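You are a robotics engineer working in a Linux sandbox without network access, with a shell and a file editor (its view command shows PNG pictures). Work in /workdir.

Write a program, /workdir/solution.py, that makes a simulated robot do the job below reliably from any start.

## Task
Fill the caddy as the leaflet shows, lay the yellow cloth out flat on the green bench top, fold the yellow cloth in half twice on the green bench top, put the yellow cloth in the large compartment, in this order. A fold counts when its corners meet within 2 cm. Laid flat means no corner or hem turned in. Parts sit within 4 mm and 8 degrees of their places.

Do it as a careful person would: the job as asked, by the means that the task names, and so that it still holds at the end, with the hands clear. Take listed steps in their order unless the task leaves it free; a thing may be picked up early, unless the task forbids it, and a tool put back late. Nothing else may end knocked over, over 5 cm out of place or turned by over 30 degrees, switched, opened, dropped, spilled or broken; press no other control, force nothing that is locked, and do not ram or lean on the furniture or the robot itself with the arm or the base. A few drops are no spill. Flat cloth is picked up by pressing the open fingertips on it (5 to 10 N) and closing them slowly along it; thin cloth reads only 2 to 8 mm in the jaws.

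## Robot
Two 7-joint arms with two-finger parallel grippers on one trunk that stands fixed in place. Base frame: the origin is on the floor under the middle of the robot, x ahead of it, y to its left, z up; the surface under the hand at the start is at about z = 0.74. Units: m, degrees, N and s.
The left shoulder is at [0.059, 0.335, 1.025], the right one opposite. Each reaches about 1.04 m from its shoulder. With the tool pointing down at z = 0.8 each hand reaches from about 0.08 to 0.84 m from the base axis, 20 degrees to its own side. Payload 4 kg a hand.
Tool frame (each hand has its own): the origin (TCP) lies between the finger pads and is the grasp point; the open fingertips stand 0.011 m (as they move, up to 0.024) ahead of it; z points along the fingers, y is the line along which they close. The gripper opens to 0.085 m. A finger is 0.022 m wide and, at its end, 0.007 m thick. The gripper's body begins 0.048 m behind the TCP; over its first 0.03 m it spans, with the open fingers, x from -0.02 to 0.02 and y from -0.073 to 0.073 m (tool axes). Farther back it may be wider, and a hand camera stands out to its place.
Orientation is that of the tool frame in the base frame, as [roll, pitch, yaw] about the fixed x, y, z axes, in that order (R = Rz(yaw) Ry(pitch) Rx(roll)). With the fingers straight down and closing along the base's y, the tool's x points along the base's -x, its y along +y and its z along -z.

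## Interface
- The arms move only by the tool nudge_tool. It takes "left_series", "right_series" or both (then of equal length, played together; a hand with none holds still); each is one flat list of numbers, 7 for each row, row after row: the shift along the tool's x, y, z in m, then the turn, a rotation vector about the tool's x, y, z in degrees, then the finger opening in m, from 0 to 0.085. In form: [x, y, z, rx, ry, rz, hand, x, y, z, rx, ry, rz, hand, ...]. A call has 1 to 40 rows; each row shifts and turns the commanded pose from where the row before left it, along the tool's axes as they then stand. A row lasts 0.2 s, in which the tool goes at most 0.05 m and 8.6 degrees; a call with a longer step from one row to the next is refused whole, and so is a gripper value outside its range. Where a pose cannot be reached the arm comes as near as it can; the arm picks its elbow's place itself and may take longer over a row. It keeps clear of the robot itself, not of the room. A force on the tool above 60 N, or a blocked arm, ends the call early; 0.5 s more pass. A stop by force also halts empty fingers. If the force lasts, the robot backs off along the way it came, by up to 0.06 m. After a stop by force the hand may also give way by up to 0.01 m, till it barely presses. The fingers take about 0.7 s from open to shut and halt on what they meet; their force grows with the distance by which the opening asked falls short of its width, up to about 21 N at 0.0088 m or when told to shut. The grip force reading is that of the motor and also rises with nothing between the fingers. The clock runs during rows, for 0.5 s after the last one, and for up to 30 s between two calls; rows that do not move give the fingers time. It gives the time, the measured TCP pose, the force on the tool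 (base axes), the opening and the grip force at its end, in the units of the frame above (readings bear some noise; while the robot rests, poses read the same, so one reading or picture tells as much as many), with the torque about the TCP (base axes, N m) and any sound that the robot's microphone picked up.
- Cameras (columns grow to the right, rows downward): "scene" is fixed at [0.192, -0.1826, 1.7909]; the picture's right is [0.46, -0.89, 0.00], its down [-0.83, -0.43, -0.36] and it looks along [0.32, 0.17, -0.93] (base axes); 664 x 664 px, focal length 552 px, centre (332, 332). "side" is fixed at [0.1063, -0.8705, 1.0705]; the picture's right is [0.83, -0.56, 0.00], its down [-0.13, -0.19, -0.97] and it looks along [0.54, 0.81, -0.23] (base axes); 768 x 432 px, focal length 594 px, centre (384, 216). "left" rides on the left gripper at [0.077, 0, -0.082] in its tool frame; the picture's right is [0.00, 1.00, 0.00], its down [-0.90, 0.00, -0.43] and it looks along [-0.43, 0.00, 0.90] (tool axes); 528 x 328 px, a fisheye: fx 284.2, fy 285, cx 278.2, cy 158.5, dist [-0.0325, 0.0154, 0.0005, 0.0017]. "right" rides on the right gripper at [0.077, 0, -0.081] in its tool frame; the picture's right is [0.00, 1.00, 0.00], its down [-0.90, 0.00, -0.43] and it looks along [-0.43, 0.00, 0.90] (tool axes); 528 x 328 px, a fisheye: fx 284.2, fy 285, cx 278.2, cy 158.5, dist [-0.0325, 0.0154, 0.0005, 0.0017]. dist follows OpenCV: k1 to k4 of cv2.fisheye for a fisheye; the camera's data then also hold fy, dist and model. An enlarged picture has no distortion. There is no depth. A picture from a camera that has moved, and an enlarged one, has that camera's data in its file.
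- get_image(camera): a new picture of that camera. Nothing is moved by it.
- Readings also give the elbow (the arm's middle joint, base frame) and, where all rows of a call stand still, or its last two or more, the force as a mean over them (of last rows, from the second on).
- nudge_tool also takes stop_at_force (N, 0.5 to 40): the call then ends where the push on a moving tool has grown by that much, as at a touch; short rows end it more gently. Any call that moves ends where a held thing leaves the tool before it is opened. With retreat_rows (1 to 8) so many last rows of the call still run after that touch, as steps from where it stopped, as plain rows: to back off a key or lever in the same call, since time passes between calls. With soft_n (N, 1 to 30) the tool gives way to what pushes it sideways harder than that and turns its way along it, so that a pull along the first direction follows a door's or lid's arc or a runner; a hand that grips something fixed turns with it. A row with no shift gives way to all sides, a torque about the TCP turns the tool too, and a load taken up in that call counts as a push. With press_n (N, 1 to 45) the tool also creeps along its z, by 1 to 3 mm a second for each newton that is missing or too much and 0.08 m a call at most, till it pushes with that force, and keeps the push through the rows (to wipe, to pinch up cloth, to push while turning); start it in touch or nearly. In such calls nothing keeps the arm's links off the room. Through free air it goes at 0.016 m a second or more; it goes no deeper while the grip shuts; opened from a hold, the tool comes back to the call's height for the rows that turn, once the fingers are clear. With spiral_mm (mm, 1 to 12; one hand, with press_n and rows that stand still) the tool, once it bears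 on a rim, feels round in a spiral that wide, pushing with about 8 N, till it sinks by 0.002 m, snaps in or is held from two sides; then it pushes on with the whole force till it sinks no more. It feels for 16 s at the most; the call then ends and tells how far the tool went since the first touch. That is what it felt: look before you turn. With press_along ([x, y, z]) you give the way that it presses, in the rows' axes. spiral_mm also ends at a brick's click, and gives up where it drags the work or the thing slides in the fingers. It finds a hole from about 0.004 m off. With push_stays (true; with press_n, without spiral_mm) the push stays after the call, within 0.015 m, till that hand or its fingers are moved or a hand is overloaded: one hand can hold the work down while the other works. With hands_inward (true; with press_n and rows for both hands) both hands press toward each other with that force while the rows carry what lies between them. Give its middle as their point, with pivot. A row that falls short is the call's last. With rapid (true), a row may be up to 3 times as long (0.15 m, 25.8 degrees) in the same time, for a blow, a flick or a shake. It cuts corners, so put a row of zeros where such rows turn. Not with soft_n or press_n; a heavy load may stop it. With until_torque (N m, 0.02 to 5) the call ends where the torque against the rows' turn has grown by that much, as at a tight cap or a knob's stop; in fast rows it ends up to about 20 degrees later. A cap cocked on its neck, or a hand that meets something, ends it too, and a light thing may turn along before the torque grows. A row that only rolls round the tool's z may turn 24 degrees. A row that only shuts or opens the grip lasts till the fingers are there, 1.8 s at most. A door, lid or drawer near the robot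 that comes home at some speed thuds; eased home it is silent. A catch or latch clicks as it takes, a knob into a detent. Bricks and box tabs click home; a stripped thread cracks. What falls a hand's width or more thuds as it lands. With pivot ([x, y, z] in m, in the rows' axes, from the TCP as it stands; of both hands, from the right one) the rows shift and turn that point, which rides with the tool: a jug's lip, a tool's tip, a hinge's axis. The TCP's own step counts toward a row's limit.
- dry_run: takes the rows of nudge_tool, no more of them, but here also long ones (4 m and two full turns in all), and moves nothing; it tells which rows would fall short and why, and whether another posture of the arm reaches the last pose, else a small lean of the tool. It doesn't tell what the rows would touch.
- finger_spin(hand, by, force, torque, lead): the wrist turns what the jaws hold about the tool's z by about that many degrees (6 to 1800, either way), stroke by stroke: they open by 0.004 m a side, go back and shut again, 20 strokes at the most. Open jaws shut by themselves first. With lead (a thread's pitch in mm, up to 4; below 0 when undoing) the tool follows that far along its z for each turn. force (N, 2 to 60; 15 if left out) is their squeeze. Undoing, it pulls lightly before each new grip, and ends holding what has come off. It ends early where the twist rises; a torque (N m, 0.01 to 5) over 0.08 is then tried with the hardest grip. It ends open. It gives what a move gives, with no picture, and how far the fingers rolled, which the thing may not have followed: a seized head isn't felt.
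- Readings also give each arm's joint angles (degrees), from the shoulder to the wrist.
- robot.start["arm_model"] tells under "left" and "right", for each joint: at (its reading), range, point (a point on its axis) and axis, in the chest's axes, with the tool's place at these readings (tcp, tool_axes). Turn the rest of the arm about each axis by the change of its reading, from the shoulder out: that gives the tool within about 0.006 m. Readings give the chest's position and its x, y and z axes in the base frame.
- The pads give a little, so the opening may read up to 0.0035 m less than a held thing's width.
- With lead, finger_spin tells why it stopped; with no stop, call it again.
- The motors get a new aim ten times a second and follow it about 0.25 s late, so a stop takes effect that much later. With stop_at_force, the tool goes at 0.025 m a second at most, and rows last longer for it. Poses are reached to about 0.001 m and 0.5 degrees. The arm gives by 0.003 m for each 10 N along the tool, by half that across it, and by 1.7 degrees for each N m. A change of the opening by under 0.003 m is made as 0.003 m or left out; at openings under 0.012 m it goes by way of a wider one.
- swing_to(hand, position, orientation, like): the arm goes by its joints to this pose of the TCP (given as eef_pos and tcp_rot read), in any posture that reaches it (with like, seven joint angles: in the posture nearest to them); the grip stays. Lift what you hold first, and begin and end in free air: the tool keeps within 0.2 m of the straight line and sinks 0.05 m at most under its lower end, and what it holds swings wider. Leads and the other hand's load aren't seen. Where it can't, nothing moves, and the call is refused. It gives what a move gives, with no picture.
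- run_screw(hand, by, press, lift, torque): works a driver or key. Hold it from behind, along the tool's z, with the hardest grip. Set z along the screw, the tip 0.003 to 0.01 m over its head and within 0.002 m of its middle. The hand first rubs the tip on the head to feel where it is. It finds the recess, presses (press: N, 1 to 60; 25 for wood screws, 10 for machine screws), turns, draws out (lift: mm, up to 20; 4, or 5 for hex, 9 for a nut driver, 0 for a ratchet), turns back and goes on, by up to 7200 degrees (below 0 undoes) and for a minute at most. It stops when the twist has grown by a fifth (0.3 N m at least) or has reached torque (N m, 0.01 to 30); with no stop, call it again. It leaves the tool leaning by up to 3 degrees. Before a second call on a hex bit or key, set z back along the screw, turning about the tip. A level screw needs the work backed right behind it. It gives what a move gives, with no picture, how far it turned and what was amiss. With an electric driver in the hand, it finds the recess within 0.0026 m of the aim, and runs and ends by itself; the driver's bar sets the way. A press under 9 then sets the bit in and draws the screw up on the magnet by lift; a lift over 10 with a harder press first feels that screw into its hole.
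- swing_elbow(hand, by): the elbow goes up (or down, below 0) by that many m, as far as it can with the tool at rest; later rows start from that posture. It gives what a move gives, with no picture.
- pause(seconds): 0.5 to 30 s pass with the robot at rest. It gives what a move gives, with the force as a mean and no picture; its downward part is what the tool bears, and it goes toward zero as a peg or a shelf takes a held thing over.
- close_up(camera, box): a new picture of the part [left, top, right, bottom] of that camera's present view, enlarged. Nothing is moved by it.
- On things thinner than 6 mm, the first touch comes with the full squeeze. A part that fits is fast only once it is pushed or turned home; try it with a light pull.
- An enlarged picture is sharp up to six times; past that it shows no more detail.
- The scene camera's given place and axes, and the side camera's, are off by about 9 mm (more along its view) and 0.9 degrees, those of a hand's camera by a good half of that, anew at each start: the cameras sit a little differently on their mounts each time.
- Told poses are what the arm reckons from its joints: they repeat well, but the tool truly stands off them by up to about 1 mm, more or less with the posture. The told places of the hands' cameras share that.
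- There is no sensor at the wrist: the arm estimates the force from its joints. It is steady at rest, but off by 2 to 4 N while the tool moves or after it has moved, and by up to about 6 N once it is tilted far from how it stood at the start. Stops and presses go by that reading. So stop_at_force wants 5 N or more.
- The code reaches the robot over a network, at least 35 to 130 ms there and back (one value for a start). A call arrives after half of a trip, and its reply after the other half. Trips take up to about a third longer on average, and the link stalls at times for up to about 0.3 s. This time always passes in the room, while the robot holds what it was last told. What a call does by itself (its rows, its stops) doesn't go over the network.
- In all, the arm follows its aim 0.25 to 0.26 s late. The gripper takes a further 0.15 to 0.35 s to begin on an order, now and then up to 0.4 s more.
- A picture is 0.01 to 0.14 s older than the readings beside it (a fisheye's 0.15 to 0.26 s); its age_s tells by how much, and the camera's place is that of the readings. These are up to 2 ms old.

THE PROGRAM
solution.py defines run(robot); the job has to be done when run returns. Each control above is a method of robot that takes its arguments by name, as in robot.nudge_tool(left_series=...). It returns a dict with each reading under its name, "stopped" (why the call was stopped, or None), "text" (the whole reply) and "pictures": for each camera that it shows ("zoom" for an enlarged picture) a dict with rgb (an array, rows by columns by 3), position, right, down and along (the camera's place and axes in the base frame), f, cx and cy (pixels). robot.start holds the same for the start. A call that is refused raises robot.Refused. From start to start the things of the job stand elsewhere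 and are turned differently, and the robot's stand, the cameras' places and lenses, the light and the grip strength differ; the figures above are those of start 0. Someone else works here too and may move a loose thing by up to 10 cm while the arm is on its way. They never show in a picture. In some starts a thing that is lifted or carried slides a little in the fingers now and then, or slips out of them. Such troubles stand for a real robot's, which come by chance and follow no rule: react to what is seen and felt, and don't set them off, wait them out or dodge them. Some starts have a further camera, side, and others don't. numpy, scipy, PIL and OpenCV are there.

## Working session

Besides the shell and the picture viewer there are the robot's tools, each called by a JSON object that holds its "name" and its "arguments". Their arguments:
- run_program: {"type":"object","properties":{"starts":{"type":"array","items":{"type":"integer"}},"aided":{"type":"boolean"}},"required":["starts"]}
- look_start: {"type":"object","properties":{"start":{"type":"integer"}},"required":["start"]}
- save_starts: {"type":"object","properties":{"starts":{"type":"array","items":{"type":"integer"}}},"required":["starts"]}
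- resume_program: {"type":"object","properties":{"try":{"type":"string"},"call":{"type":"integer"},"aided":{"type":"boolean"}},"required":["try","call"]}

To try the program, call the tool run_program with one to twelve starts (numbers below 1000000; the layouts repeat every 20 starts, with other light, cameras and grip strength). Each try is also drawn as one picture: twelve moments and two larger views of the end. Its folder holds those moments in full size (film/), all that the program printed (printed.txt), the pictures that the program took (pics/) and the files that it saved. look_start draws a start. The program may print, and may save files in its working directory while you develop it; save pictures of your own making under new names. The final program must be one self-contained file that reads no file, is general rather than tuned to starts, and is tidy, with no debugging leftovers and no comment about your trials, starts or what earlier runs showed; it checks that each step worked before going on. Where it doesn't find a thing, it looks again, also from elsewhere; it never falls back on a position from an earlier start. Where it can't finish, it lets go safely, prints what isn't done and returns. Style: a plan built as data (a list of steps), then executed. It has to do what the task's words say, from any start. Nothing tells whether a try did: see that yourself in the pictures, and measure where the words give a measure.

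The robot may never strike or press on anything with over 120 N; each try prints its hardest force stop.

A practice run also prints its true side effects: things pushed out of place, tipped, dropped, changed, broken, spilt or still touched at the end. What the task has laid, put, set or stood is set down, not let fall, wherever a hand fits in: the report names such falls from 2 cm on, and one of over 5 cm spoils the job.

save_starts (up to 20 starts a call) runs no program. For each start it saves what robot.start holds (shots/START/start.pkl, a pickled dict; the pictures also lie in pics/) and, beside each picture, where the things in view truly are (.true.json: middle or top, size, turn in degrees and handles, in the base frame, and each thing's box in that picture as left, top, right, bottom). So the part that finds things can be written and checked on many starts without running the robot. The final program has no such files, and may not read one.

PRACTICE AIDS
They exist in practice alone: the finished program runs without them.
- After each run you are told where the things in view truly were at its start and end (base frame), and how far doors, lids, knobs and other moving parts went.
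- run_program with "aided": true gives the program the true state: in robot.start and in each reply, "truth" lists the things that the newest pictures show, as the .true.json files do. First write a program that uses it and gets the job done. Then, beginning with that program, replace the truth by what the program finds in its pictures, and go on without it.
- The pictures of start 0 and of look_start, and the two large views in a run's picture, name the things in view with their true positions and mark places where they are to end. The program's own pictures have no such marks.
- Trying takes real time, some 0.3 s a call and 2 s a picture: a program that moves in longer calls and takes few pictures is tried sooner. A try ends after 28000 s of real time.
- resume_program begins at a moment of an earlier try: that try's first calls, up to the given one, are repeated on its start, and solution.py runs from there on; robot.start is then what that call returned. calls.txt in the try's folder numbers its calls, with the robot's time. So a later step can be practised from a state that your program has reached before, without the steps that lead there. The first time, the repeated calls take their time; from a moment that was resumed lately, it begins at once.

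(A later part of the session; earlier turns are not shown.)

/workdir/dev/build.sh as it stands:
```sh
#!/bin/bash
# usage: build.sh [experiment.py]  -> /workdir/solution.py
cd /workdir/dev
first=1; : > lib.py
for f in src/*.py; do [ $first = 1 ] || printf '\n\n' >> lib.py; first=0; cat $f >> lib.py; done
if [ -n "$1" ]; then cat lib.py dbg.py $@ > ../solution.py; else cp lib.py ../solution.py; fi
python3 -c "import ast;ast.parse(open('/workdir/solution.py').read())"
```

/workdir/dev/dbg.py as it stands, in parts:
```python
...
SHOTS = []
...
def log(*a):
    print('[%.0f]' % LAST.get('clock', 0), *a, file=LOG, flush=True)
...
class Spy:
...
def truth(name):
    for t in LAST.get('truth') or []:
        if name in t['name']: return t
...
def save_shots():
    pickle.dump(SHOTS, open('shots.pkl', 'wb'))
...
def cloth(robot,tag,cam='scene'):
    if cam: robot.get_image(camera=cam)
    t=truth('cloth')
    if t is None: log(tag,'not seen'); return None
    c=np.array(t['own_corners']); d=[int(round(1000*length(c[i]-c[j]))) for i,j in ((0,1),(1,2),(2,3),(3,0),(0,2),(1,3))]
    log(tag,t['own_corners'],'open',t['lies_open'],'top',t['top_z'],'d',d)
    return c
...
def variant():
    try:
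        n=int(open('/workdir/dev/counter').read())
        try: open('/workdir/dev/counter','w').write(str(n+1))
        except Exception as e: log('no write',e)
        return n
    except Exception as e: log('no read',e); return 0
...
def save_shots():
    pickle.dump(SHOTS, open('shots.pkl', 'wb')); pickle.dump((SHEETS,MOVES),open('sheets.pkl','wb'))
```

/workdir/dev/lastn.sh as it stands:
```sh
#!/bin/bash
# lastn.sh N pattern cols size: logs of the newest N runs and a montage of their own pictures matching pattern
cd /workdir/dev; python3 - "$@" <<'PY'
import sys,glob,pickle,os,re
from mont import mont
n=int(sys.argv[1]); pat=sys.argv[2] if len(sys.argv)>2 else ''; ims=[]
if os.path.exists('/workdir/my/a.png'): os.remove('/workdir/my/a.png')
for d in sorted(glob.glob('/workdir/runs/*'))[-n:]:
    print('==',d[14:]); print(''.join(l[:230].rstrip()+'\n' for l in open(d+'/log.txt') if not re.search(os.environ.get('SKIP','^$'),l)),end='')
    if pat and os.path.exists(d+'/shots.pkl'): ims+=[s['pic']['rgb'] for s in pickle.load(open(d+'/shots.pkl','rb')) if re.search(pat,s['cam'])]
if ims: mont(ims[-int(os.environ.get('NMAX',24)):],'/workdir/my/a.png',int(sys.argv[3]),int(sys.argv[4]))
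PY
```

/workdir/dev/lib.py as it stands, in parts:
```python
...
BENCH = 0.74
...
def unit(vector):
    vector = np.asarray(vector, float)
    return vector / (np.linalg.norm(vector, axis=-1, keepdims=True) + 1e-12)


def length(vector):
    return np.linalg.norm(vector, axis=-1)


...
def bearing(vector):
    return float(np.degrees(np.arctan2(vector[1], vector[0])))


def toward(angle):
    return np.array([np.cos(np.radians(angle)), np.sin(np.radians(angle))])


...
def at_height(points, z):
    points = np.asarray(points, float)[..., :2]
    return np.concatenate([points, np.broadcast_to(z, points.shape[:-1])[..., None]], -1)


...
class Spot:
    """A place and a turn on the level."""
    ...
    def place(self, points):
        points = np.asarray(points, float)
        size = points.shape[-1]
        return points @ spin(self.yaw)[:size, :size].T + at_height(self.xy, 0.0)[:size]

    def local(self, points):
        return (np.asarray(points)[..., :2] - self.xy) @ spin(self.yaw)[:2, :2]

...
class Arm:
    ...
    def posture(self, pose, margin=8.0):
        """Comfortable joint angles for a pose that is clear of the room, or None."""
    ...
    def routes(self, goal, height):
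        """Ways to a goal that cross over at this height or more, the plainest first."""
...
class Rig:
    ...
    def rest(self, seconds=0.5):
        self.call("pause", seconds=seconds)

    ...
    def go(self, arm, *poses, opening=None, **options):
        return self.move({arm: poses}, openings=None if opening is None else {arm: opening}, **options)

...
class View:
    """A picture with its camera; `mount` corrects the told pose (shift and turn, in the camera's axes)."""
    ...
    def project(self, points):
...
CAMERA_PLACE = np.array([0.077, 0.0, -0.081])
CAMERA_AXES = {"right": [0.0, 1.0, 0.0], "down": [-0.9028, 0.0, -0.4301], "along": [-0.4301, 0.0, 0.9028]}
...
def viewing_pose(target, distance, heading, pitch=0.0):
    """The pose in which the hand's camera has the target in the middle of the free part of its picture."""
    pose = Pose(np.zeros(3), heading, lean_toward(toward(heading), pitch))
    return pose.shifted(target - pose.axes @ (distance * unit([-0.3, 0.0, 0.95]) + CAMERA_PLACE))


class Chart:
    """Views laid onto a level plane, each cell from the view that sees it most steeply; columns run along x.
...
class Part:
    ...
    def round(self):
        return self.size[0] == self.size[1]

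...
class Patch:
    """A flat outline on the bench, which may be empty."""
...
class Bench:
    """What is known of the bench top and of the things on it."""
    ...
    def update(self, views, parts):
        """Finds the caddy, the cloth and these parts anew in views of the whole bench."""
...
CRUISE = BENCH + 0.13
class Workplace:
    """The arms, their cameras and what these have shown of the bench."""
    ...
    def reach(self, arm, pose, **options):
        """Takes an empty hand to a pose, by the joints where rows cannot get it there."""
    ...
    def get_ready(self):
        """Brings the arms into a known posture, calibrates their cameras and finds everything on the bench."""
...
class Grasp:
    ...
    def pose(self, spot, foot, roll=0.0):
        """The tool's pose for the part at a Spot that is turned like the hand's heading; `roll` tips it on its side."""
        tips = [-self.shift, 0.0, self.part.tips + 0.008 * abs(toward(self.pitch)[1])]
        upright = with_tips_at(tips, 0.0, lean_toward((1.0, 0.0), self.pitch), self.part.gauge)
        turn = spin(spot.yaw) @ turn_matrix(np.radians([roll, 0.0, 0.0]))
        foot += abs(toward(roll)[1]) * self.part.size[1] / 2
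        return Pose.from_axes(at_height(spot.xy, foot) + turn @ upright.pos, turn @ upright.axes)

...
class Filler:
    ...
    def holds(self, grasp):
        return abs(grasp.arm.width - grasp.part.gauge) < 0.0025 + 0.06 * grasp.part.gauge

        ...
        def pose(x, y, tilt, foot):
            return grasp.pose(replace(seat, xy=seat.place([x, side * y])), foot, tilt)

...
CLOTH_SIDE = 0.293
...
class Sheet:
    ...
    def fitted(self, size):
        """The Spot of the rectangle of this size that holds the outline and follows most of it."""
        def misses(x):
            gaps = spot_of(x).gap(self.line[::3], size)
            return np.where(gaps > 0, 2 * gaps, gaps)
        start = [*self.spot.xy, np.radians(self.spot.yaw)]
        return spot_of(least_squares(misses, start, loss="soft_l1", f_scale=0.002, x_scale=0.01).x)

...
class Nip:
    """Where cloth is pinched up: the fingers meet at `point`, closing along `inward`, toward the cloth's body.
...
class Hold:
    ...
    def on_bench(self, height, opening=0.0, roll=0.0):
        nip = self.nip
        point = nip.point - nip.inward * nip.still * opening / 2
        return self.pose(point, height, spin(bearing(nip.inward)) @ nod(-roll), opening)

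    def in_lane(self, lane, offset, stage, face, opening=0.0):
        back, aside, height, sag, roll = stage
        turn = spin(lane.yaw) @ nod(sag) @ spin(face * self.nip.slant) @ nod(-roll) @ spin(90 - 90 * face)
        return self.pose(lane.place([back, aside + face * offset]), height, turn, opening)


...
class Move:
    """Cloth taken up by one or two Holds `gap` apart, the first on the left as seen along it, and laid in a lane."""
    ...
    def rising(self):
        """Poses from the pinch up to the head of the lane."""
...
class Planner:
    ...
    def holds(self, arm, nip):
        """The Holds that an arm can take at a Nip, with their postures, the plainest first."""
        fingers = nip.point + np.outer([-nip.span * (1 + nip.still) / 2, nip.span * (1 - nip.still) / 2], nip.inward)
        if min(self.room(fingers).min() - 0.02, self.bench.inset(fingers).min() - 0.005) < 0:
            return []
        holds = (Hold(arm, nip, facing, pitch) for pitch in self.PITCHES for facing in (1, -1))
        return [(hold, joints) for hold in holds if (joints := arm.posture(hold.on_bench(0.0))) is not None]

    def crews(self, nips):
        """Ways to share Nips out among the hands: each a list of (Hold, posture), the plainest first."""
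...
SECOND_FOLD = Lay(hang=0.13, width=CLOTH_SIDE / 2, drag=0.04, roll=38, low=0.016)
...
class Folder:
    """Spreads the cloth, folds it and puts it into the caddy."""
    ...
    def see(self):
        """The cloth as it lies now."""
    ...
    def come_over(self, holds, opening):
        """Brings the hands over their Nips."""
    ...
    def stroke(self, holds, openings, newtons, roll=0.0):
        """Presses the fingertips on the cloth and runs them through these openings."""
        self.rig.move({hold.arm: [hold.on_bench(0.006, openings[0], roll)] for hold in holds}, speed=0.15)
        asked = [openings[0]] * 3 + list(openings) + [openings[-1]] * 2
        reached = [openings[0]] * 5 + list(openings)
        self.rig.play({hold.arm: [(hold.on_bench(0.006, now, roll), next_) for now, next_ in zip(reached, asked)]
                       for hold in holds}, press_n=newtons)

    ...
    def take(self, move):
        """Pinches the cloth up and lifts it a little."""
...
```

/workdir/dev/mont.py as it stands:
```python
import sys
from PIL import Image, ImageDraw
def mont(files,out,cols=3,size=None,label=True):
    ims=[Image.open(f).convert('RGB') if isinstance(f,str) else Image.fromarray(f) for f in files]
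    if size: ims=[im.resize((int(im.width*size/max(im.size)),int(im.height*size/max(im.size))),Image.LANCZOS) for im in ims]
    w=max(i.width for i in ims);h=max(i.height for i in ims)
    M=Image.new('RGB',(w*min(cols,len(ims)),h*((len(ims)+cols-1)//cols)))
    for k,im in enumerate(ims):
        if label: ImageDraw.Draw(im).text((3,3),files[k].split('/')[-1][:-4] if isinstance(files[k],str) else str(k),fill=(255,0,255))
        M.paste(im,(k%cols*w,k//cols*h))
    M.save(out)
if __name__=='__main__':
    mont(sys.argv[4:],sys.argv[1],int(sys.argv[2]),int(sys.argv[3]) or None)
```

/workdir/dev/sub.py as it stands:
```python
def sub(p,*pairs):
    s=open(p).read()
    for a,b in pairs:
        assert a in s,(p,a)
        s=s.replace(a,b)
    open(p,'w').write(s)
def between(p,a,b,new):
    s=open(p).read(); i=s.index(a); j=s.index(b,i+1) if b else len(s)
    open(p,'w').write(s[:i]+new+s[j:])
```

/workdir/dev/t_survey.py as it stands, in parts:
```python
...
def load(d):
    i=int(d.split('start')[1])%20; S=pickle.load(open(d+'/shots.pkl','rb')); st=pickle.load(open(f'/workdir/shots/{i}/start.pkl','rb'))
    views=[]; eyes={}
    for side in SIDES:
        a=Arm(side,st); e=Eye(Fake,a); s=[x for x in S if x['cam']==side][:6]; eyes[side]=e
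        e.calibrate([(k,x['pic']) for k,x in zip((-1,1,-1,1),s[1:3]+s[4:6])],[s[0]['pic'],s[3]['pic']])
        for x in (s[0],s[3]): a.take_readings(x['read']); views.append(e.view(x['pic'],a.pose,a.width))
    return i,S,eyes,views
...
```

View /workdir/my/a.png

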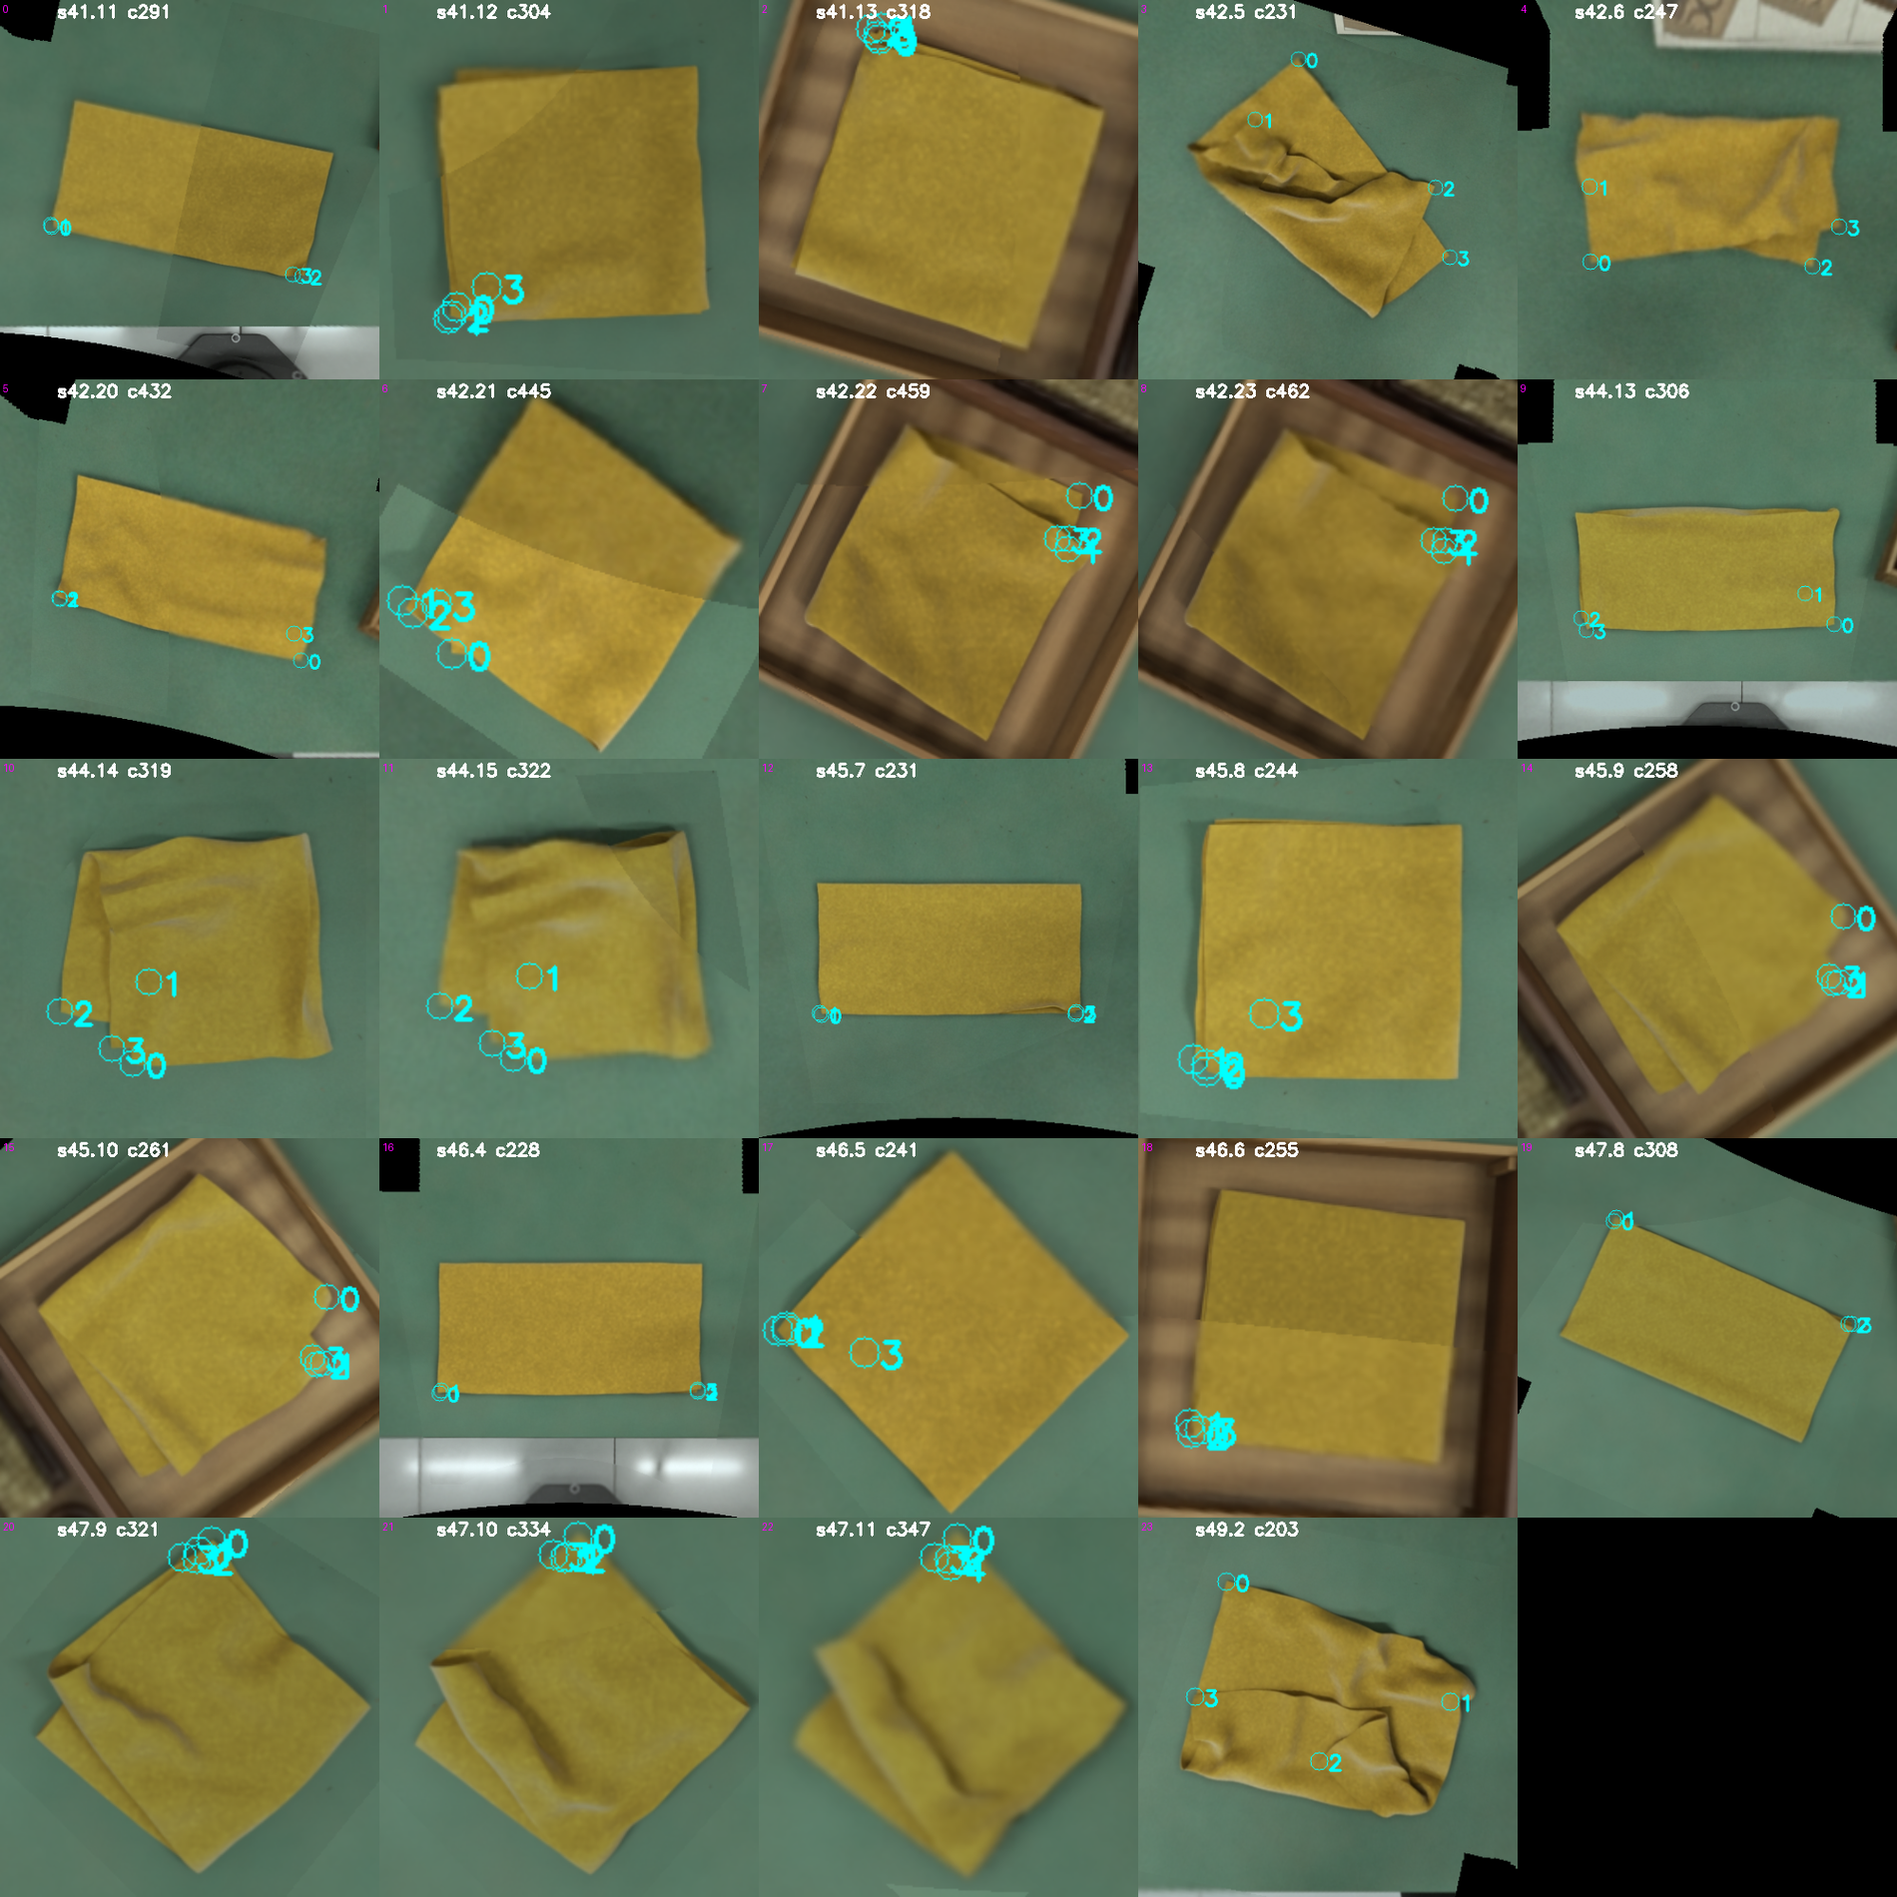

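```bash
cd /workdir/dev; cat e18.py; cat util.py; ls; python3 - <<'E'
import pickle,glob
for s in (44,45,46):
    S,M=pickle.load(open(f'/workdir/runs/066_start{s}/sheets.pkl','rb'))
    for k,x in enumerate(S[:9]):
        t=x['truth']
        if t['lies_open']>0.9 or s==46: print(s,k,x['call'],[int(round((c[2]-.74)*1000)) for c in t['own_corners']],t['top_z'],t['lies_open'])
print(t)
E
```

```text
def side(robot,p,r=0.12):
    v=View(SIDE[0]); u=v.project(p); k=r*v.focal[0]/length(p-v.origin)
    robot.close_up(camera='side',box=[float(x) for x in np.clip((u[0]-k,u[1]-k*0.65,u[0]+k,u[1]+k*0.65),0,(768,432,768,432))])
SIDE=[]
def run(robot):
  robot=Spy(robot); rig=Rig(robot); L,R=rig.left,rig.right; k=variant(); log('variant',k)
  try:
    SIDE.append(robot.get_image(camera='side')['pictures']['side']); del SHOTS[:]
    F=Folder.__new__(Folder); F.rig=rig
    depth,span,tilt=((0.034,0.048,8),(0.034,0.048,4),(0.028,0.044,0))[k]
    rig.go(L,Pose(np.array([0.35,0.5,1.0]),90))
    d=toward(90); nip=Nip(np.array([0.598,0.100])+d*depth,d,span=span)
    h=Hold(R,nip,1,0)
    rig.travel(R,h.on_bench(0.06,span),0.88,opening=span)
    def look(tag,r=0.12,dz=0.04):
        tip=R.pose.pos+0.024*R.pose.axes[:,2]; side(robot,tip-dz*UP,r); t=truth('cloth'); log(tag,R.width,R.force.round(),'deep',round(1000*(t['top_z']-tip[2])),'corners',((np.array(t['own_corners'])-tip)*1000).round().tolist()); cloth(robot,tag,None)
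    ws=np.linspace(span,0,11)
    rig.move({R:[h.on_bench(0.008,span,tilt)]},speed=0.15)
    asked=[span]*3+list(ws)+[0]*2; reached=[span]*5+list(ws)
    rig.play({R:[(h.on_bench(0.008,a,tilt*0+np.degrees(np.arctan2(span*np.tan(np.radians(tilt)),max(a,span)))),b) for a,b in zip(reached,asked)]},press_n=8); look('pinched',0.06,-0.01)
    rig.play({R:[(R.aim.shifted(0.001*n*UP),0.0) for n in (1,2,3,4,5,6,6,6)]}); look('eased',0.06,-0.01)
    rig.go(R,h.on_bench(0.05),h.on_bench(0.2),speed=0.1); look('up',0.14,0.07)
    yaw=(97,97,97)[k]; lane=Spot(np.array([0.544,-0.348])-0.07*toward(yaw),yaw)
    P=lambda *s,o=0.0:h.in_lane(lane,0,s,1,o)
    rig.go(R,P(0.21,0,0.2,65,90),speed=0.15,still=2)
    rig.go(R,P(0.21,0,0.16,65,90),P(0.095,0,0.074,40,68),speed=0.08); look('touch',0.14,0.08)
    rig.go(R,P(0,0,0.02,0,22),speed=0.08,still=1); look('down',0.13,0)
    keys=[P(now/2,0,0.02+0.2*now,0,22,o=now) for now in (0,0,0.008,0.016,0.024)]
    rig.play({R:list(zip(keys,(0.008,0.016,0.024,0.024,0.024)))})
    rig.go(R,P(-0.012,0,0.055,0,22,o=0.024),P(-0.015,0,0.12,0,10,o=0.024),speed=0.08); side(robot,np.array([0.544,-0.348,0.76])); cloth(robot,'off',None)
  except Trouble as e: log(e)
  finally: save_shots()
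from lib import *
import json,glob,pickle,os
from PIL import Image
from mont import mont
np.set_printoptions(precision=4,suppress=True,linewidth=220)
def loadpic(f):
    p=json.load(open(f[:-4]+'.json')); p['rgb']=np.array(Image.open(f).convert('RGB')); p['file']=f; return p
def runpics(d,pat='*'): return [loadpic(f) for f in sorted(glob.glob(f'/workdir/runs/{d}/pics/{pat}.png'),key=lambda f:int(os.path.basename(f).split('_')[0]))]
def start_truth(i):
    T={}
    for f in glob.glob(f'/workdir/shots/{i}/pics/*.true.json'):
        for t in json.load(open(f))['things']: T[t['name']]=t
    return T
def dots(im,uv,col=(0,255,255),k=1):
    for u in uv:
        if np.all(np.abs(u)<5000): cv2.circle(im,(int(round(((u[0]+.5)*k-.5)*16)),int(round(((u[1]+.5)*k-.5)*16))),16,col,-1,cv2.LINE_AA,4)
if os.path.exists('/workdir/my/a.png'): os.remove('/workdir/my/a.png')
build.sh
cache
cam.py
common.py
common2.py
counter
dbg.py
e1.py
e10.py
e11.py
e12.py
e13.py
e14.py
e15.py
e16.py
e17.py
e18.py
e2.py
e3.py
e4.py
e5.py
e6.py
e7.py
e8.py
e9.py
empty.py
fake.py
fb.py
fc.py
folds.py
kin.py
last.sh
lastn.sh
lib.py
mont.py
old
sheets.py
src
strip.py
sub.py
t10.py
t11.py
t12.py
t2.py
t3.py
t4.py
t5.py
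t6.py
t7.py
t8.py
t9.py
t_survey.py
util.py
x0.py
44 3 184 [11, 16, 1, 1] 0.756 0.95
44 4 193 [11, 15, 1, 1] 0.755 0.96
44 5 202 [1, 15, 1, 1] 0.755 0.98
44 6 211 [1, 16, 1, 1] 0.756 0.98
44 7 218 [2, 16, 1, 1] 0.756 0.98
45 3 179 [17, 6, 1, 3] 0.757 0.97
45 4 189 [15, 5, 1, 1] 0.762 0.96
45 5 204 [1, 13, 10, 12] 0.757 0.98
45 6 213 [1, 6, 10, 12] 0.752 0.99
46 0 175 [1, 2, 1, 2] 0.799 0.19
46 1 188 [1, 2, 1, 4] 0.768 0.51
46 2 204 [1, 19, 12, 8] 0.759 0.99
46 3 211 [1, 9, 12, 8] 0.752 1.0
46 4 228 [7, 5, 1, 14] 0.754 0.51
46 5 241 [4, 4, 1, 1] 0.76 0.27
46 6 255 [14, 14, 10, 8] 0.762 0.26
{'name': 'yellow cloth', 'centre': [0.644, -0.344, 0.75], 'corners': [[0.568, -0.412, 0.758], [0.711, -0.427, 0.757], [0.729, -0.282, 0.76], [0.582, -0.267, 0.75]], 'top_z': 0.762, 'own_corners': [[0.582, -0.267, 0.754], [0.588, -0.266, 0.754], [0.582, -0.267, 0.75], [0.584, -0.272, 0.748]], 'lies_open': 0.26}
```

```bash
cd /workdir/dev; cat >> dbg.py <<'E'
def prep(robot,key):
    """Workplace for a resumed run, cached under key"""
    import os
    f='/workdir/dev/cache/place_%s.pkl'%key; place=Workplace(robot)
    if os.path.exists(f):
        eyes,state=pickle.load(open(f,'rb'))
        for arm,eye in place.eyes.items(): eye.mount,eye.green=eyes[arm.side]
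        def patch(d):
            p=Patch.__new__(Patch); p.chart=Chart.__new__(Chart); p.chart.__dict__.update(d[0]); p.gaps=d[1]; return p
        b=place.bench=Bench.__new__(Bench); b.size,b.reach=state['size'],state['reach']; b.top=Spot(*state['top']); b.caddy=Spot(*state['caddy'])
        b.leaflet,b.cloth=patch(state['leaflet']),patch(state['cloth']); b.spots={}
        for arm in place.arms: arm.room=b.hand_room
    else:
        place.get_ready(); b=place.bench; b.spots={}
        pickle.dump(({a.side:(e.mount,e.green) for a,e in place.eyes.items()},dict(size=b.size,reach=b.reach,top=(b.top.xy,b.top.yaw),caddy=(b.caddy.xy,b.caddy.yaw),leaflet=(b.leaflet.chart.__dict__,b.leaflet.gaps),cloth=(b.cloth.chart.__dict__,b.cloth.gaps))),open(f,'wb'))
    return place
def zs(robot,tag,cam='scene'):
    if cam: robot.get_image(camera=cam)
    t=truth('cloth'); c=np.array(t['own_corners'])
    log(tag,'z',[int(round((v[2]-BENCH)*1000)) for v in c],'d',*[int(round(1000*length(c[i]-c[j]))) for i,j in ((0,1),(1,2),(2,3),(3,0),(0,2),(1,3))],'open',t['lies_open'],'top',t['top_z'],'call',robot.n)
    return c
def exp(f):
    def run(robot):
        robot=Spy(robot)
        try: f(robot)
        except Exception:
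            import traceback; log(traceback.format_exc())
        finally: save_shots()
    return run
E
cat > e19.py <<'E'
@exp
def run(robot):
    zs(robot,'start'); place=prep(robot,'46'); rig=place.rig; F=Folder(place)
    zs(robot,'ready'); rig.rest(30); c=zs(robot,'30s')
    sheet=F.see(); spot=sheet.fitted((CLOTH_SIDE,CLOTH_SIDE)); tips=spot.place(np.multiply(CLOTH_SIDE,[(-.5,-.5),(.5,-.5),(.5,.5),(-.5,.5)]))
    for k in (2,3,1):
        tip=tips[np.argmin(length(tips-c[k,:2]))]; inw=unit(spot.xy-tip)
        nip=Nip(tip+0.06*inw,inw,span=0.084); h=F.planner.crews([nip])[0][0][0]
        F.come_over([h],0.0)
        for T,end in ((0.5,0.047),(25,0.047),(0.5,0.03),(0.5,0.07)):
            rig.go(h.arm,h.on_bench(0.03,0.0),opening=0.0,still=3)
            F.stroke([h],np.linspace(0,end,8),7,roll=-2.0)
            rig.rest(T); zs(robot,f'  held {k} {T} {end} F{h.arm.force.round()}')
            rig.go(h.arm,h.on_bench(0.04,end),still=3); zs(robot,'  after',h.arm.side)
E
./build.sh e19.py
```

```text
(no output)
```

{"name": "resume_program", "arguments": {"try": "066_start46", "call": 204, "aided": true}}

```text
start 46: the program ran to its end; ended at 704 s after 115 calls; force stops 0; side effects: none; picture: runs/067_start46/film.png
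truly, at the start (base frame, m): wooden caddy middle [0.641, -0.393, 0.755], turned -4.0 degrees; divider middle [0.452, 0.17, 0.758], turned -109.0 degrees; cream shoe brush middle [0.583, 0.347, 0.759], turned -99.0 degrees; black shoe brush middle [0.701, -0.064, 0.759], turned -90.0 degrees; round dauber middle [0.623, 0.014, 0.758], turned 81.0 degrees; red wax tin middle [0.419, 0.379, 0.752], turned 139.0 degrees; yellow cloth middle [0.674, 0.166, 0.763], its own corners [[0.662, 0.178, 0.741], [0.679, 0.072, 0.742], [0.612, 0.201, 0.741], [0.651, 0.269, 0.742]], 19% lying open; green bench top top [0.68, -0.1, 0.74], turned -90.0 degrees; large compartment top [0.646, -0.334, 0.746], turned -4.0 degrees
truly, at the end (base frame, m): wooden caddy middle [0.642, -0.396, 0.755], turned -4.0 degrees; divider middle [0.639, -0.448, 0.764], turned 176.0 degrees; cream shoe brush middle [0.607, -0.482, 0.765], turned 176.0 degrees; black shoe brush middle [0.603, -0.535, 0.765], turned 176.0 degrees; round dauber middle [0.703, -0.489, 0.764], turned 50.0 degrees; red wax tin middle [0.7, -0.542, 0.758], turned 33.0 degrees; yellow cloth middle [0.536, 0.056, 0.742], its own corners [[0.393, 0.209, 0.741], [0.683, 0.192, 0.749], [0.677, -0.089, 0.749], [0.389, -0.086, 0.749]], 99% lying open; green bench top top [0.68, -0.1, 0.74], turned -90.0 degrees; large compartment top [0.646, -0.337, 0.746], turned -4.0 degrees; shoe care set leaflet middle [0.885, -0.139, 0.873], turned -89.0 degrees
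```

```bash
cd /workdir/dev; ./lastn.sh 1 'left|right' 4 480 
```

```text
== 067_start46
[416] start z [1, 19, 12, 8] d 271 264 289 294 411 379 open 0.99 top 0.759 call 1
[439] ready z [1, 19, 12, 8] d 271 264 289 294 411 379 open 0.99 top 0.759 call 20
[474] 30s z [1, 19, 12, 8] d 271 264 289 294 411 379 open 0.99 top 0.759 call 22
[481] SEE 0 cover 1.00 size [298. 296.] lacks [23, 4, 1, 0]  | open 0.99 top 0.759 d 271 264 289 294 411 379
[503]   held 2 0.5 0.047 F[-3.  2.  8.] z [1, 19, 2, 8] d 272 268 292 294 414 380 open 0.99 top 0.759 call 33
[504]   after z [1, 19, 9, 8] d 272 264 291 294 412 379 open 0.99 top 0.759 call 35
[541]   held 2 25 0.047 F[-2.  3.  9.] z [1, 19, 2, 8] d 272 265 291 295 412 380 open 0.98 top 0.759 call 40
[542]   after z [1, 19, 9, 8] d 272 263 290 295 410 380 open 0.98 top 0.759 call 42
[554]   held 2 0.5 0.03 F[0. 5. 7.] z [1, 19, 5, 8] d 272 262 289 295 408 380 open 0.98 top 0.759 call 47
[555]   after z [1, 19, 10, 8] d 272 263 288 294 409 379 open 0.98 top 0.759 call 49
[562]   held 2 0.5 0.07 F[0. 4. 7.] z [1, 19, 9, 8] d 272 259 289 295 407 379 open 0.98 top 0.759 call 54
[564]   after z [1, 19, 9, 8] d 272 261 289 295 409 379 open 0.98 top 0.759 call 56
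[581]   held 3 0.5 0.047 F[1. 1. 9.] z [1, 19, 9, 1] d 273 261 289 297 410 381 open 0.97 top 0.759 call 63
[582]   after z [1, 19, 9, 7] d 273 261 289 295 410 379 open 0.98 top 0.759 call 65
[614]   held 3 25 0.047 F[ 1.  1. 10.] z [1, 19, 9, 2] d 273 261 287 293 410 377 open 0.96 top 0.759 call 70
[616]   after z [1, 19, 9, 8] d 273 261 288 294 410 378 open 0.97 top 0.759 call 72
[623]   held 3 0.5 0.03 F[-0.  1.  7.] z [1, 19, 9, 3] d 274 266 293 296 412 384 open 0.99 top 0.759 call 77
[625]   after z [1, 19, 9, 9] d 274 266 291 294 412 381 open 1.0 top 0.759 call 79
[632]   held 3 0.5 0.07 F[0. 2. 9.] z [1, 19, 9, 10] d 274 266 286 295 412 378 open 0.99 top 0.759 call 84
[633]   after z [1, 19, 9, 9] d 274 266 288 295 412 380 open 0.99 top 0.759 call 86
[644]   held 1 0.5 0.047 F[-3. -3.  8.] z [1, 1, 9, 9] d 297 286 288 295 412 413 open 1.0 top 0.749 call 92
[645]   after z [1, 8, 9, 9] d 292 284 288 295 412 408 open 0.99 top 0.749 call 94
[681]   held 1 25 0.047 F[-4. -3.  7.] z [1, 1, 9, 9] d 294 282 288 295 412 408 open 0.99 top 0.749 call 99
[682]   after z [1, 8, 9, 9] d 291 283 288 295 412 407 open 0.99 top 0.749 call 101
[694]   held 1 0.5 0.03 F[-3. -4.  8.] z [1, 3, 9, 9] d 293 281 288 295 412 406 open 0.99 top 0.749 call 106
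[695]   after z [1, 8, 9, 9] d 292 282 288 295 412 406 open 0.99 top 0.749 call 108
[702]   held 1 0.5 0.07 F[-3. -2.  8.] z [1, 9, 9, 9] d 290 278 288 295 412 402 open 0.99 top 0.752 call 113
[704]   after z [1, 9, 9, 9] d 291 281 288 295 412 405 open 0.99 top 0.75 call 115
```

```bash
cd /workdir/dev; cat > e19.py <<'E'
@exp
def run(robot):
    place=prep(robot,'46'); rig=place.rig; F=Folder(place); c=zs(robot,'ready'); log('side' in robot.start['pictures'])
    sheet=F.see(); spot=sheet.fitted((CLOTH_SIDE,CLOTH_SIDE)); tips=spot.place(np.multiply(CLOTH_SIDE,[(-.5,-.5),(.5,-.5),(.5,.5),(-.5,.5)]))
    for k,deep in ((2,0.06),(3,0.075),(1,0.06)):
        tip=tips[np.argmin(length(tips-c[k,:2]))]; inw=unit(spot.xy-tip)
        nip=Nip(tip+deep*inw,inw,span=0.084); h=F.planner.crews([nip])[0][0][0]
        F.come_over([h],0.0); end=deep-0.012
        for back in (0.004,0.008,0.014):
            rig.go(h.arm,h.on_bench(0.03,0.0),opening=0.0,still=3)
            F.stroke([h],[*np.linspace(0,end,8),end,end,end-back/2,end-back,end-back,end-back],7,roll=-2.0)
            zs(robot,f'  held {k} {back} w{h.arm.width}')
            rig.go(h.arm,h.on_bench(0.04,end-back),still=3); zs(robot,'  after')
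E
./build.sh e19.py
```

```text
(no output)
```

{"name": "resume_program", "arguments": {"try": "066_start46", "call": 204, "aided": true}}

```text
start 46: the program ran to its end; ended at 531 s after 63 calls; force stops 0; side effects: none; picture: runs/068_start46/film.png
truly, at the start (base frame, m): wooden caddy middle [0.641, -0.393, 0.755], turned -4.0 degrees; divider middle [0.452, 0.17, 0.758], turned -109.0 degrees; cream shoe brush middle [0.583, 0.347, 0.759], turned -99.0 degrees; black shoe brush middle [0.701, -0.064, 0.759], turned -90.0 degrees; round dauber middle [0.623, 0.014, 0.758], turned 81.0 degrees; red wax tin middle [0.419, 0.379, 0.752], turned 139.0 degrees; yellow cloth middle [0.674, 0.166, 0.763], its own corners [[0.662, 0.178, 0.741], [0.679, 0.072, 0.742], [0.612, 0.201, 0.741], [0.651, 0.269, 0.742]], 19% lying open; green bench top top [0.68, -0.1, 0.74], turned -90.0 degrees; large compartment top [0.646, -0.334, 0.746], turned -4.0 degrees
truly, at the end (base frame, m): wooden caddy middle [0.642, -0.396, 0.755], turned -4.0 degrees; divider middle [0.639, -0.448, 0.764], turned 176.0 degrees; cream shoe brush middle [0.607, -0.482, 0.765], turned 176.0 degrees; black shoe brush middle [0.603, -0.535, 0.765], turned 176.0 degrees; round dauber middle [0.703, -0.489, 0.764], turned 50.0 degrees; red wax tin middle [0.7, -0.542, 0.758], turned 33.0 degrees; yellow cloth middle [0.545, 0.054, 0.741], its own corners [[0.403, 0.208, 0.741], [0.695, 0.193, 0.747], [0.685, -0.096, 0.748], [0.395, -0.084, 0.745]], 100% lying open; green bench top top [0.68, -0.1, 0.74], turned -90.0 degrees; large compartment top [0.646, -0.337, 0.746], turned -4.0 degrees; shoe care set leaflet middle [0.885, -0.139, 0.873], turned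 -89.0 degrees
```

```bash
cd /workdir/dev; ./lastn.sh 1 
```

```text
== 068_start46
[416] ready z [1, 19, 12, 8] d 271 264 289 294 411 379 open 0.99 top 0.759 call 1
[416] False
[417] SEE 0 cover 1.01 size [300. 299.] lacks [22, 3, 2, 0]  | open 0.99 top 0.759 d 271 264 289 294 411 379
[435]   held 2 0.004 w0.0433 z [1, 19, 3, 8] d 272 270 292 294 415 380 open 0.99 top 0.759 call 10
[436]   after z [1, 19, 9, 8] d 272 267 291 294 413 380 open 0.99 top 0.759 call 12
[449]   held 2 0.008 w0.0378 z [1, 19, 6, 8] d 272 271 293 294 417 380 open 1.0 top 0.759 call 16
[450]   after z [1, 19, 8, 8] d 272 270 292 294 415 380 open 1.0 top 0.759 call 18
[458]   held 2 0.014 w0.032 z [1, 19, 7, 8] d 271 270 288 294 412 381 open 0.99 top 0.759 call 22
[460]   after z [1, 19, 8, 8] d 271 271 290 294 414 381 open 0.99 top 0.759 call 24
[478]   held 3 0.004 w0.0593 z [1, 19, 8, 2] d 271 271 289 295 414 381 open 0.99 top 0.759 call 30
[478]   ! 31 nudge_tool stopped in row 3 (left hand): the held thing left the tool; the commanded pose is now the measured one {}
[478]   after z [1, 19, 8, 7] d 271 271 289 295 414 381 open 0.99 top 0.759 call 32
[486]   held 3 0.008 w0.0542 z [1, 19, 8, 3] d 271 271 289 296 414 382 open 0.99 top 0.759 call 36
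[487]   ! 37 nudge_tool stopped in row 3 (left hand): the held thing left the tool; the commanded pose is now the measured one {}
[487]   after z [1, 19, 8, 7] d 271 271 289 295 414 381 open 0.99 top 0.759 call 38
[495]   held 3 0.014 w0.0456 z [1, 19, 8, 3] d 273 270 288 289 414 377 open 0.99 top 0.759 call 42
[496]   ! 43 nudge_tool stopped in row 3 (left hand): the held thing left the tool; the commanded pose is now the measured one {}
[496]   after z [1, 19, 8, 5] d 273 270 289 292 414 379 open 0.99 top 0.759 call 44
[507]   held 1 0.004 w0.0425 z [1, 1, 8, 5] d 298 284 290 293 414 410 open 1.0 top 0.751 call 49
[508]   after z [1, 8, 8, 5] d 294 285 290 293 414 407 open 1.0 top 0.749 call 51
[521]   held 1 0.008 w0.0398 z [1, 1, 8, 5] d 294 285 290 293 414 408 open 1.0 top 0.75 call 55
[522]   after z [1, 7, 8, 5] d 293 286 290 293 414 408 open 1.0 top 0.748 call 57
[530]   held 1 0.014 w0.0304 z [1, 1, 8, 5] d 285 284 290 292 415 399 open 0.99 top 0.756 call 61
[531]   after z [1, 7, 8, 5] d 292 289 290 292 415 408 open 1.0 top 0.749 call 63
```

```bash
cd /workdir/dev; grep -E 'move \[|lifted|laid' ../runs/066_start46/log.txt | tail -9 | cut -c1-200; cat >> dbg.py <<'E'
def watch(place,arm,target,heading,dist=0.3,pitches=(62,55,48,40)):
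    for pitch in pitches:
        for turn in (0,10,-10,20,-20,35,-35,50,-50):
            p=viewing_pose(np.array(target),dist,heading+turn,pitch)
            if arm.posture(p) is not None and p.pos[2]>BENCH+0.04:
                place.reach(arm,p,opening=0.085,still=2); log('watch',pitch,turn); return
    log('no watch')
def peek(place,arm,p,r=0.1):
    v=View({**CAMERA_AXES,'position':CAMERA_PLACE,'rgb':np.zeros((328,528,3)),'f':284,'cx':278,'cy':158,'model':'fisheye','dist':[-0.0325,0.0154,0.0005,0.0017]})
    q=(np.array(p)-arm.pose.pos)@arm.pose.axes; u=v.project(q); k=r*284/length(q-CAMERA_PLACE)
    place.rig.robot.close_up(camera=arm.side,box=[float(x) for x in np.clip((u[0]-k,u[1]-k*0.7,u[0]+k,u[1]+k*0.7),0,(528,328,528,328))])
E
cat > e20.py <<'E'
@exp
def run(robot):
    place=prep(robot,'46'); rig=place.rig; F=Folder(place); c=zs(robot,'ready'); log(c); k=variant()
    F.where=Spot(c[:,:2].mean(0),90.); sheet=F.see(); spot=sheet.spot
    trail=max((toward(spot.yaw+t) for t in (0,180)),key=lambda w:w@(c[0]-c[3])[:2])
    nip=Nip(spot.xy,trail,span=0.07,still=0.0); h=F.planner.holds(rig.right,nip)[0][0]; R,L=rig.right,rig.left
    lane=Spot(spot.xy-0.1*trail,bearing(trail)); log(trail,lane,h.facing,h.pitch)
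    move=Move((h,),0.0,SECOND_FOLD,lane)
    F.take(move); F.run(*move.rising()[1:],speed=0.15,still=2); del SHOTS[:]
    watch(place,L,at_height(lane.place([0.13,0.0]),BENCH+0.04),-30,0.33)
    P=lambda *s,o=0.0:h.in_lane(lane,0,s,1,o)
    course=np.array(SECOND_FOLD.course)
    for z in (0.15,0.135,0.125,0.115,0.10,0.08,0.05,0.016):
        st=[np.interp(-z,-course[:,2],course[:,i]) for i in range(5)]
        rig.go(R,P(*st),speed=0.1,still=1); peek(place,L,at_height(lane.place([st[0]/2+0.07,0]),BENCH+0.04),0.14); c=zs(robot,f'{z}',None); log('     ',(lane.local(c)*1000-[st[0]*1000,0]).round().tolist())
    for b,a in ((-0.05,0),(-0.1,0),(-0.14,0.04),(-0.18,0)):
        rig.go(R,P(b,a,0.016,0,38),speed=0.1,still=1); zs(robot,f'drag {b}')
E
./build.sh e20.py
```

```text
[432] move [('right', 1, 0, [0.531, -0.07]), ('left', 1, 0, [0.544, 0.186])] 0.262 [0.5  0.02] 180 face 1
[460]   lifted [0.0047, 0.0023] [0.0023, 0.0023] [0.0023, 0.0023]
[468]   laid [0.0023, 0.0023] [-0.  5.  3.] [-2. -3.  1.]
[487] move [('left', 1, 0, [0.454, 0.018])] 0.0 [0.52 0.02] 45 face 1
[511]   lifted [0.0051] [0.0051] [0.0051]
[519]   laid [0.0047] [-1.  1.  1.]
[529] move [('right', -1, 0, [0.521, 0.02])] 0.0 [ 0.6408 -0.4056] 446 face 1
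[548]   lifted [0.0055] [0.0051] [0.0051]
[557]   laid [0.0047] [1. 2. 1.]
```

{"name": "resume_program", "arguments": {"try": "066_start46", "call": 228, "aided": true}}

```text
start 46: the program ran to its end; ended at 519 s after 13 calls; force stops 0; side effects: polish cloth is still touched; picture: runs/069_start46/film.png
truly, at the start (base frame, m): wooden caddy middle [0.641, -0.393, 0.755], turned -4.0 degrees; divider middle [0.452, 0.17, 0.758], turned -109.0 degrees; cream shoe brush middle [0.583, 0.347, 0.759], turned -99.0 degrees; black shoe brush middle [0.701, -0.064, 0.759], turned -90.0 degrees; round dauber middle [0.623, 0.014, 0.758], turned 81.0 degrees; red wax tin middle [0.419, 0.379, 0.752], turned 139.0 degrees; yellow cloth middle [0.674, 0.166, 0.763], its own corners [[0.662, 0.178, 0.741], [0.679, 0.072, 0.742], [0.612, 0.201, 0.741], [0.651, 0.269, 0.742]], 19% lying open; green bench top top [0.68, -0.1, 0.74], turned -90.0 degrees; large compartment top [0.646, -0.334, 0.746], turned -4.0 degrees
truly, at the end (base frame, m): wooden caddy middle [0.642, -0.396, 0.755], turned -4.0 degrees; divider middle [0.639, -0.448, 0.764], turned 176.0 degrees; cream shoe brush middle [0.607, -0.482, 0.765], turned 176.0 degrees; black shoe brush middle [0.603, -0.535, 0.765], turned 176.0 degrees; round dauber middle [0.703, -0.489, 0.764], turned 50.0 degrees; red wax tin middle [0.7, -0.542, 0.758], turned 33.0 degrees; yellow cloth middle [0.451, 0.088, 0.833], its own corners [[0.388, 0.084, 0.767], [0.397, 0.083, 0.763], [0.39, 0.081, 0.764], [0.415, 0.06, 0.76]], 8% lying open; green bench top top [0.68, -0.1, 0.74], turned -90.0 degrees; large compartment top [0.646, -0.337, 0.746], turned -4.0 degrees
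```

```bash
cd /workdir/dev; ./lastn.sh 1 left 4 480
```

```text
== 069_start46
[488] ready z [7, 5, 1, 14] d 4 292 13 294 294 292 open 0.51 top 0.754 call 1
[488] [[ 0.38   0.167  0.747]
 [ 0.383  0.165  0.745]
 [ 0.382 -0.127  0.741]
 [ 0.384 -0.127  0.754]]
[490] SEE 0 cover 0.52 size [302. 151.] lacks [145, 145, 143, 43]  | open 0.51 top 0.754 d 4 292 13 294 294 292
[490] [0. 1.] Spot(xy=array([ 0.4537, -0.0815]), yaw=90.0) 1 0
[515]   lifted [0.0051] [0.0047] [0.0047]
[519] Traceback (most recent call last):
  File "solution.py", line 2110, in run
    try: f(robot)
         ~^^^^^^^
  File "solution.py", line 2135, in run
    watch(place,L,at_height(lane.place([0.13,0.0]),BENCH+0.04),-30,0.33)
    ~~~~~^^^^^^^^^^^^^^^^^^^^^^^^^^^^^^^^^^^^^^^^^^^^^^^^^^^^^^^^^^^^^^^
  File "solution.py", line 2120, in watch
    place.reach(arm,p,opening=0.085,still=2); log('watch',pitch,turn); return
    ~~~~~~~~~~~^^^^^^^^^^^^^^^^^^^^^^^^^^^^^
  File "solution.py", line 986, in reach
    stopped = self.rig.swing(arm, pose, arm.posture(pose))
  File "solution.py", line 406, in swing
    reply = self.call("swing_to", hand=arm.side, position=[float(v) for v in pose.pos],
                      orientation=[float(v) for v in angles], like=[float(v) for v in np.degrees(joints)])
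  File "solution.py", line 327, in call
    reply = getattr(self.robot, control)(**arguments)
  File "solution.py", line 2031, in f
    r = getattr(s.robot, name)(**kw); s.n += 1
           ~~~~~~~~~~~~^^
Refused: it found no way there; nothing moved
```

```bash
cd /workdir/dev; python3 - <<'E'
from sub import *
sub('dbg.py',("if arm.posture(p) is not None and p.pos[2]>BENCH+0.04:","if arm.posture(p) is not None and p.pos[2]>BENCH+0.04 and any(map(arm.can_run,arm.routes(p,CRUISE))):"))
sub('e20.py',("BENCH+0.04),-30,0.33)","BENCH+0.04),-45,0.33)"),("F.run(*move.rising()[1:],speed=0.15,still=2); del SHOTS[:]","F.run(*move.rising()[1:],speed=0.15,still=2); del SHOTS[:]; zs(robot,'up')"))
E
./build.sh e20.py
```

```text
(no output)
```

{"name": "resume_program", "arguments": {"try": "066_start46", "call": 228, "aided": true}}

```text
start 46: the program ran to its end; ended at 540 s after 37 calls; force stops 0; side effects: polish cloth is still touched; picture: runs/070_start46/film.png
truly, at the start (base frame, m): wooden caddy middle [0.641, -0.393, 0.755], turned -4.0 degrees; divider middle [0.452, 0.17, 0.758], turned -109.0 degrees; cream shoe brush middle [0.583, 0.347, 0.759], turned -99.0 degrees; black shoe brush middle [0.701, -0.064, 0.759], turned -90.0 degrees; round dauber middle [0.623, 0.014, 0.758], turned 81.0 degrees; red wax tin middle [0.419, 0.379, 0.752], turned 139.0 degrees; yellow cloth middle [0.674, 0.166, 0.763], its own corners [[0.662, 0.178, 0.741], [0.679, 0.072, 0.742], [0.612, 0.201, 0.741], [0.651, 0.269, 0.742]], 19% lying open; green bench top top [0.68, -0.1, 0.74], turned -90.0 degrees; large compartment top [0.646, -0.334, 0.746], turned -4.0 degrees
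truly, at the end (base frame, m): wooden caddy middle [0.642, -0.396, 0.755], turned -4.0 degrees; divider middle [0.639, -0.448, 0.764], turned 176.0 degrees; cream shoe brush middle [0.607, -0.482, 0.765], turned 176.0 degrees; black shoe brush middle [0.603, -0.535, 0.765], turned 176.0 degrees; round dauber middle [0.703, -0.489, 0.764], turned 50.0 degrees; red wax tin middle [0.7, -0.542, 0.758], turned 33.0 degrees; yellow cloth middle [0.449, -0.215, 0.747], its own corners [[0.376, -0.147, 0.745], [0.382, -0.146, 0.745], [0.376, -0.152, 0.741], [0.405, -0.18, 0.741]], 25% lying open; green bench top top [0.68, -0.1, 0.74], turned -90.0 degrees; large compartment top [0.646, -0.337, 0.746], turned -4.0 degrees; shoe care set leaflet middle [0.885, -0.139, 0.873], turned -89.0 degrees
```

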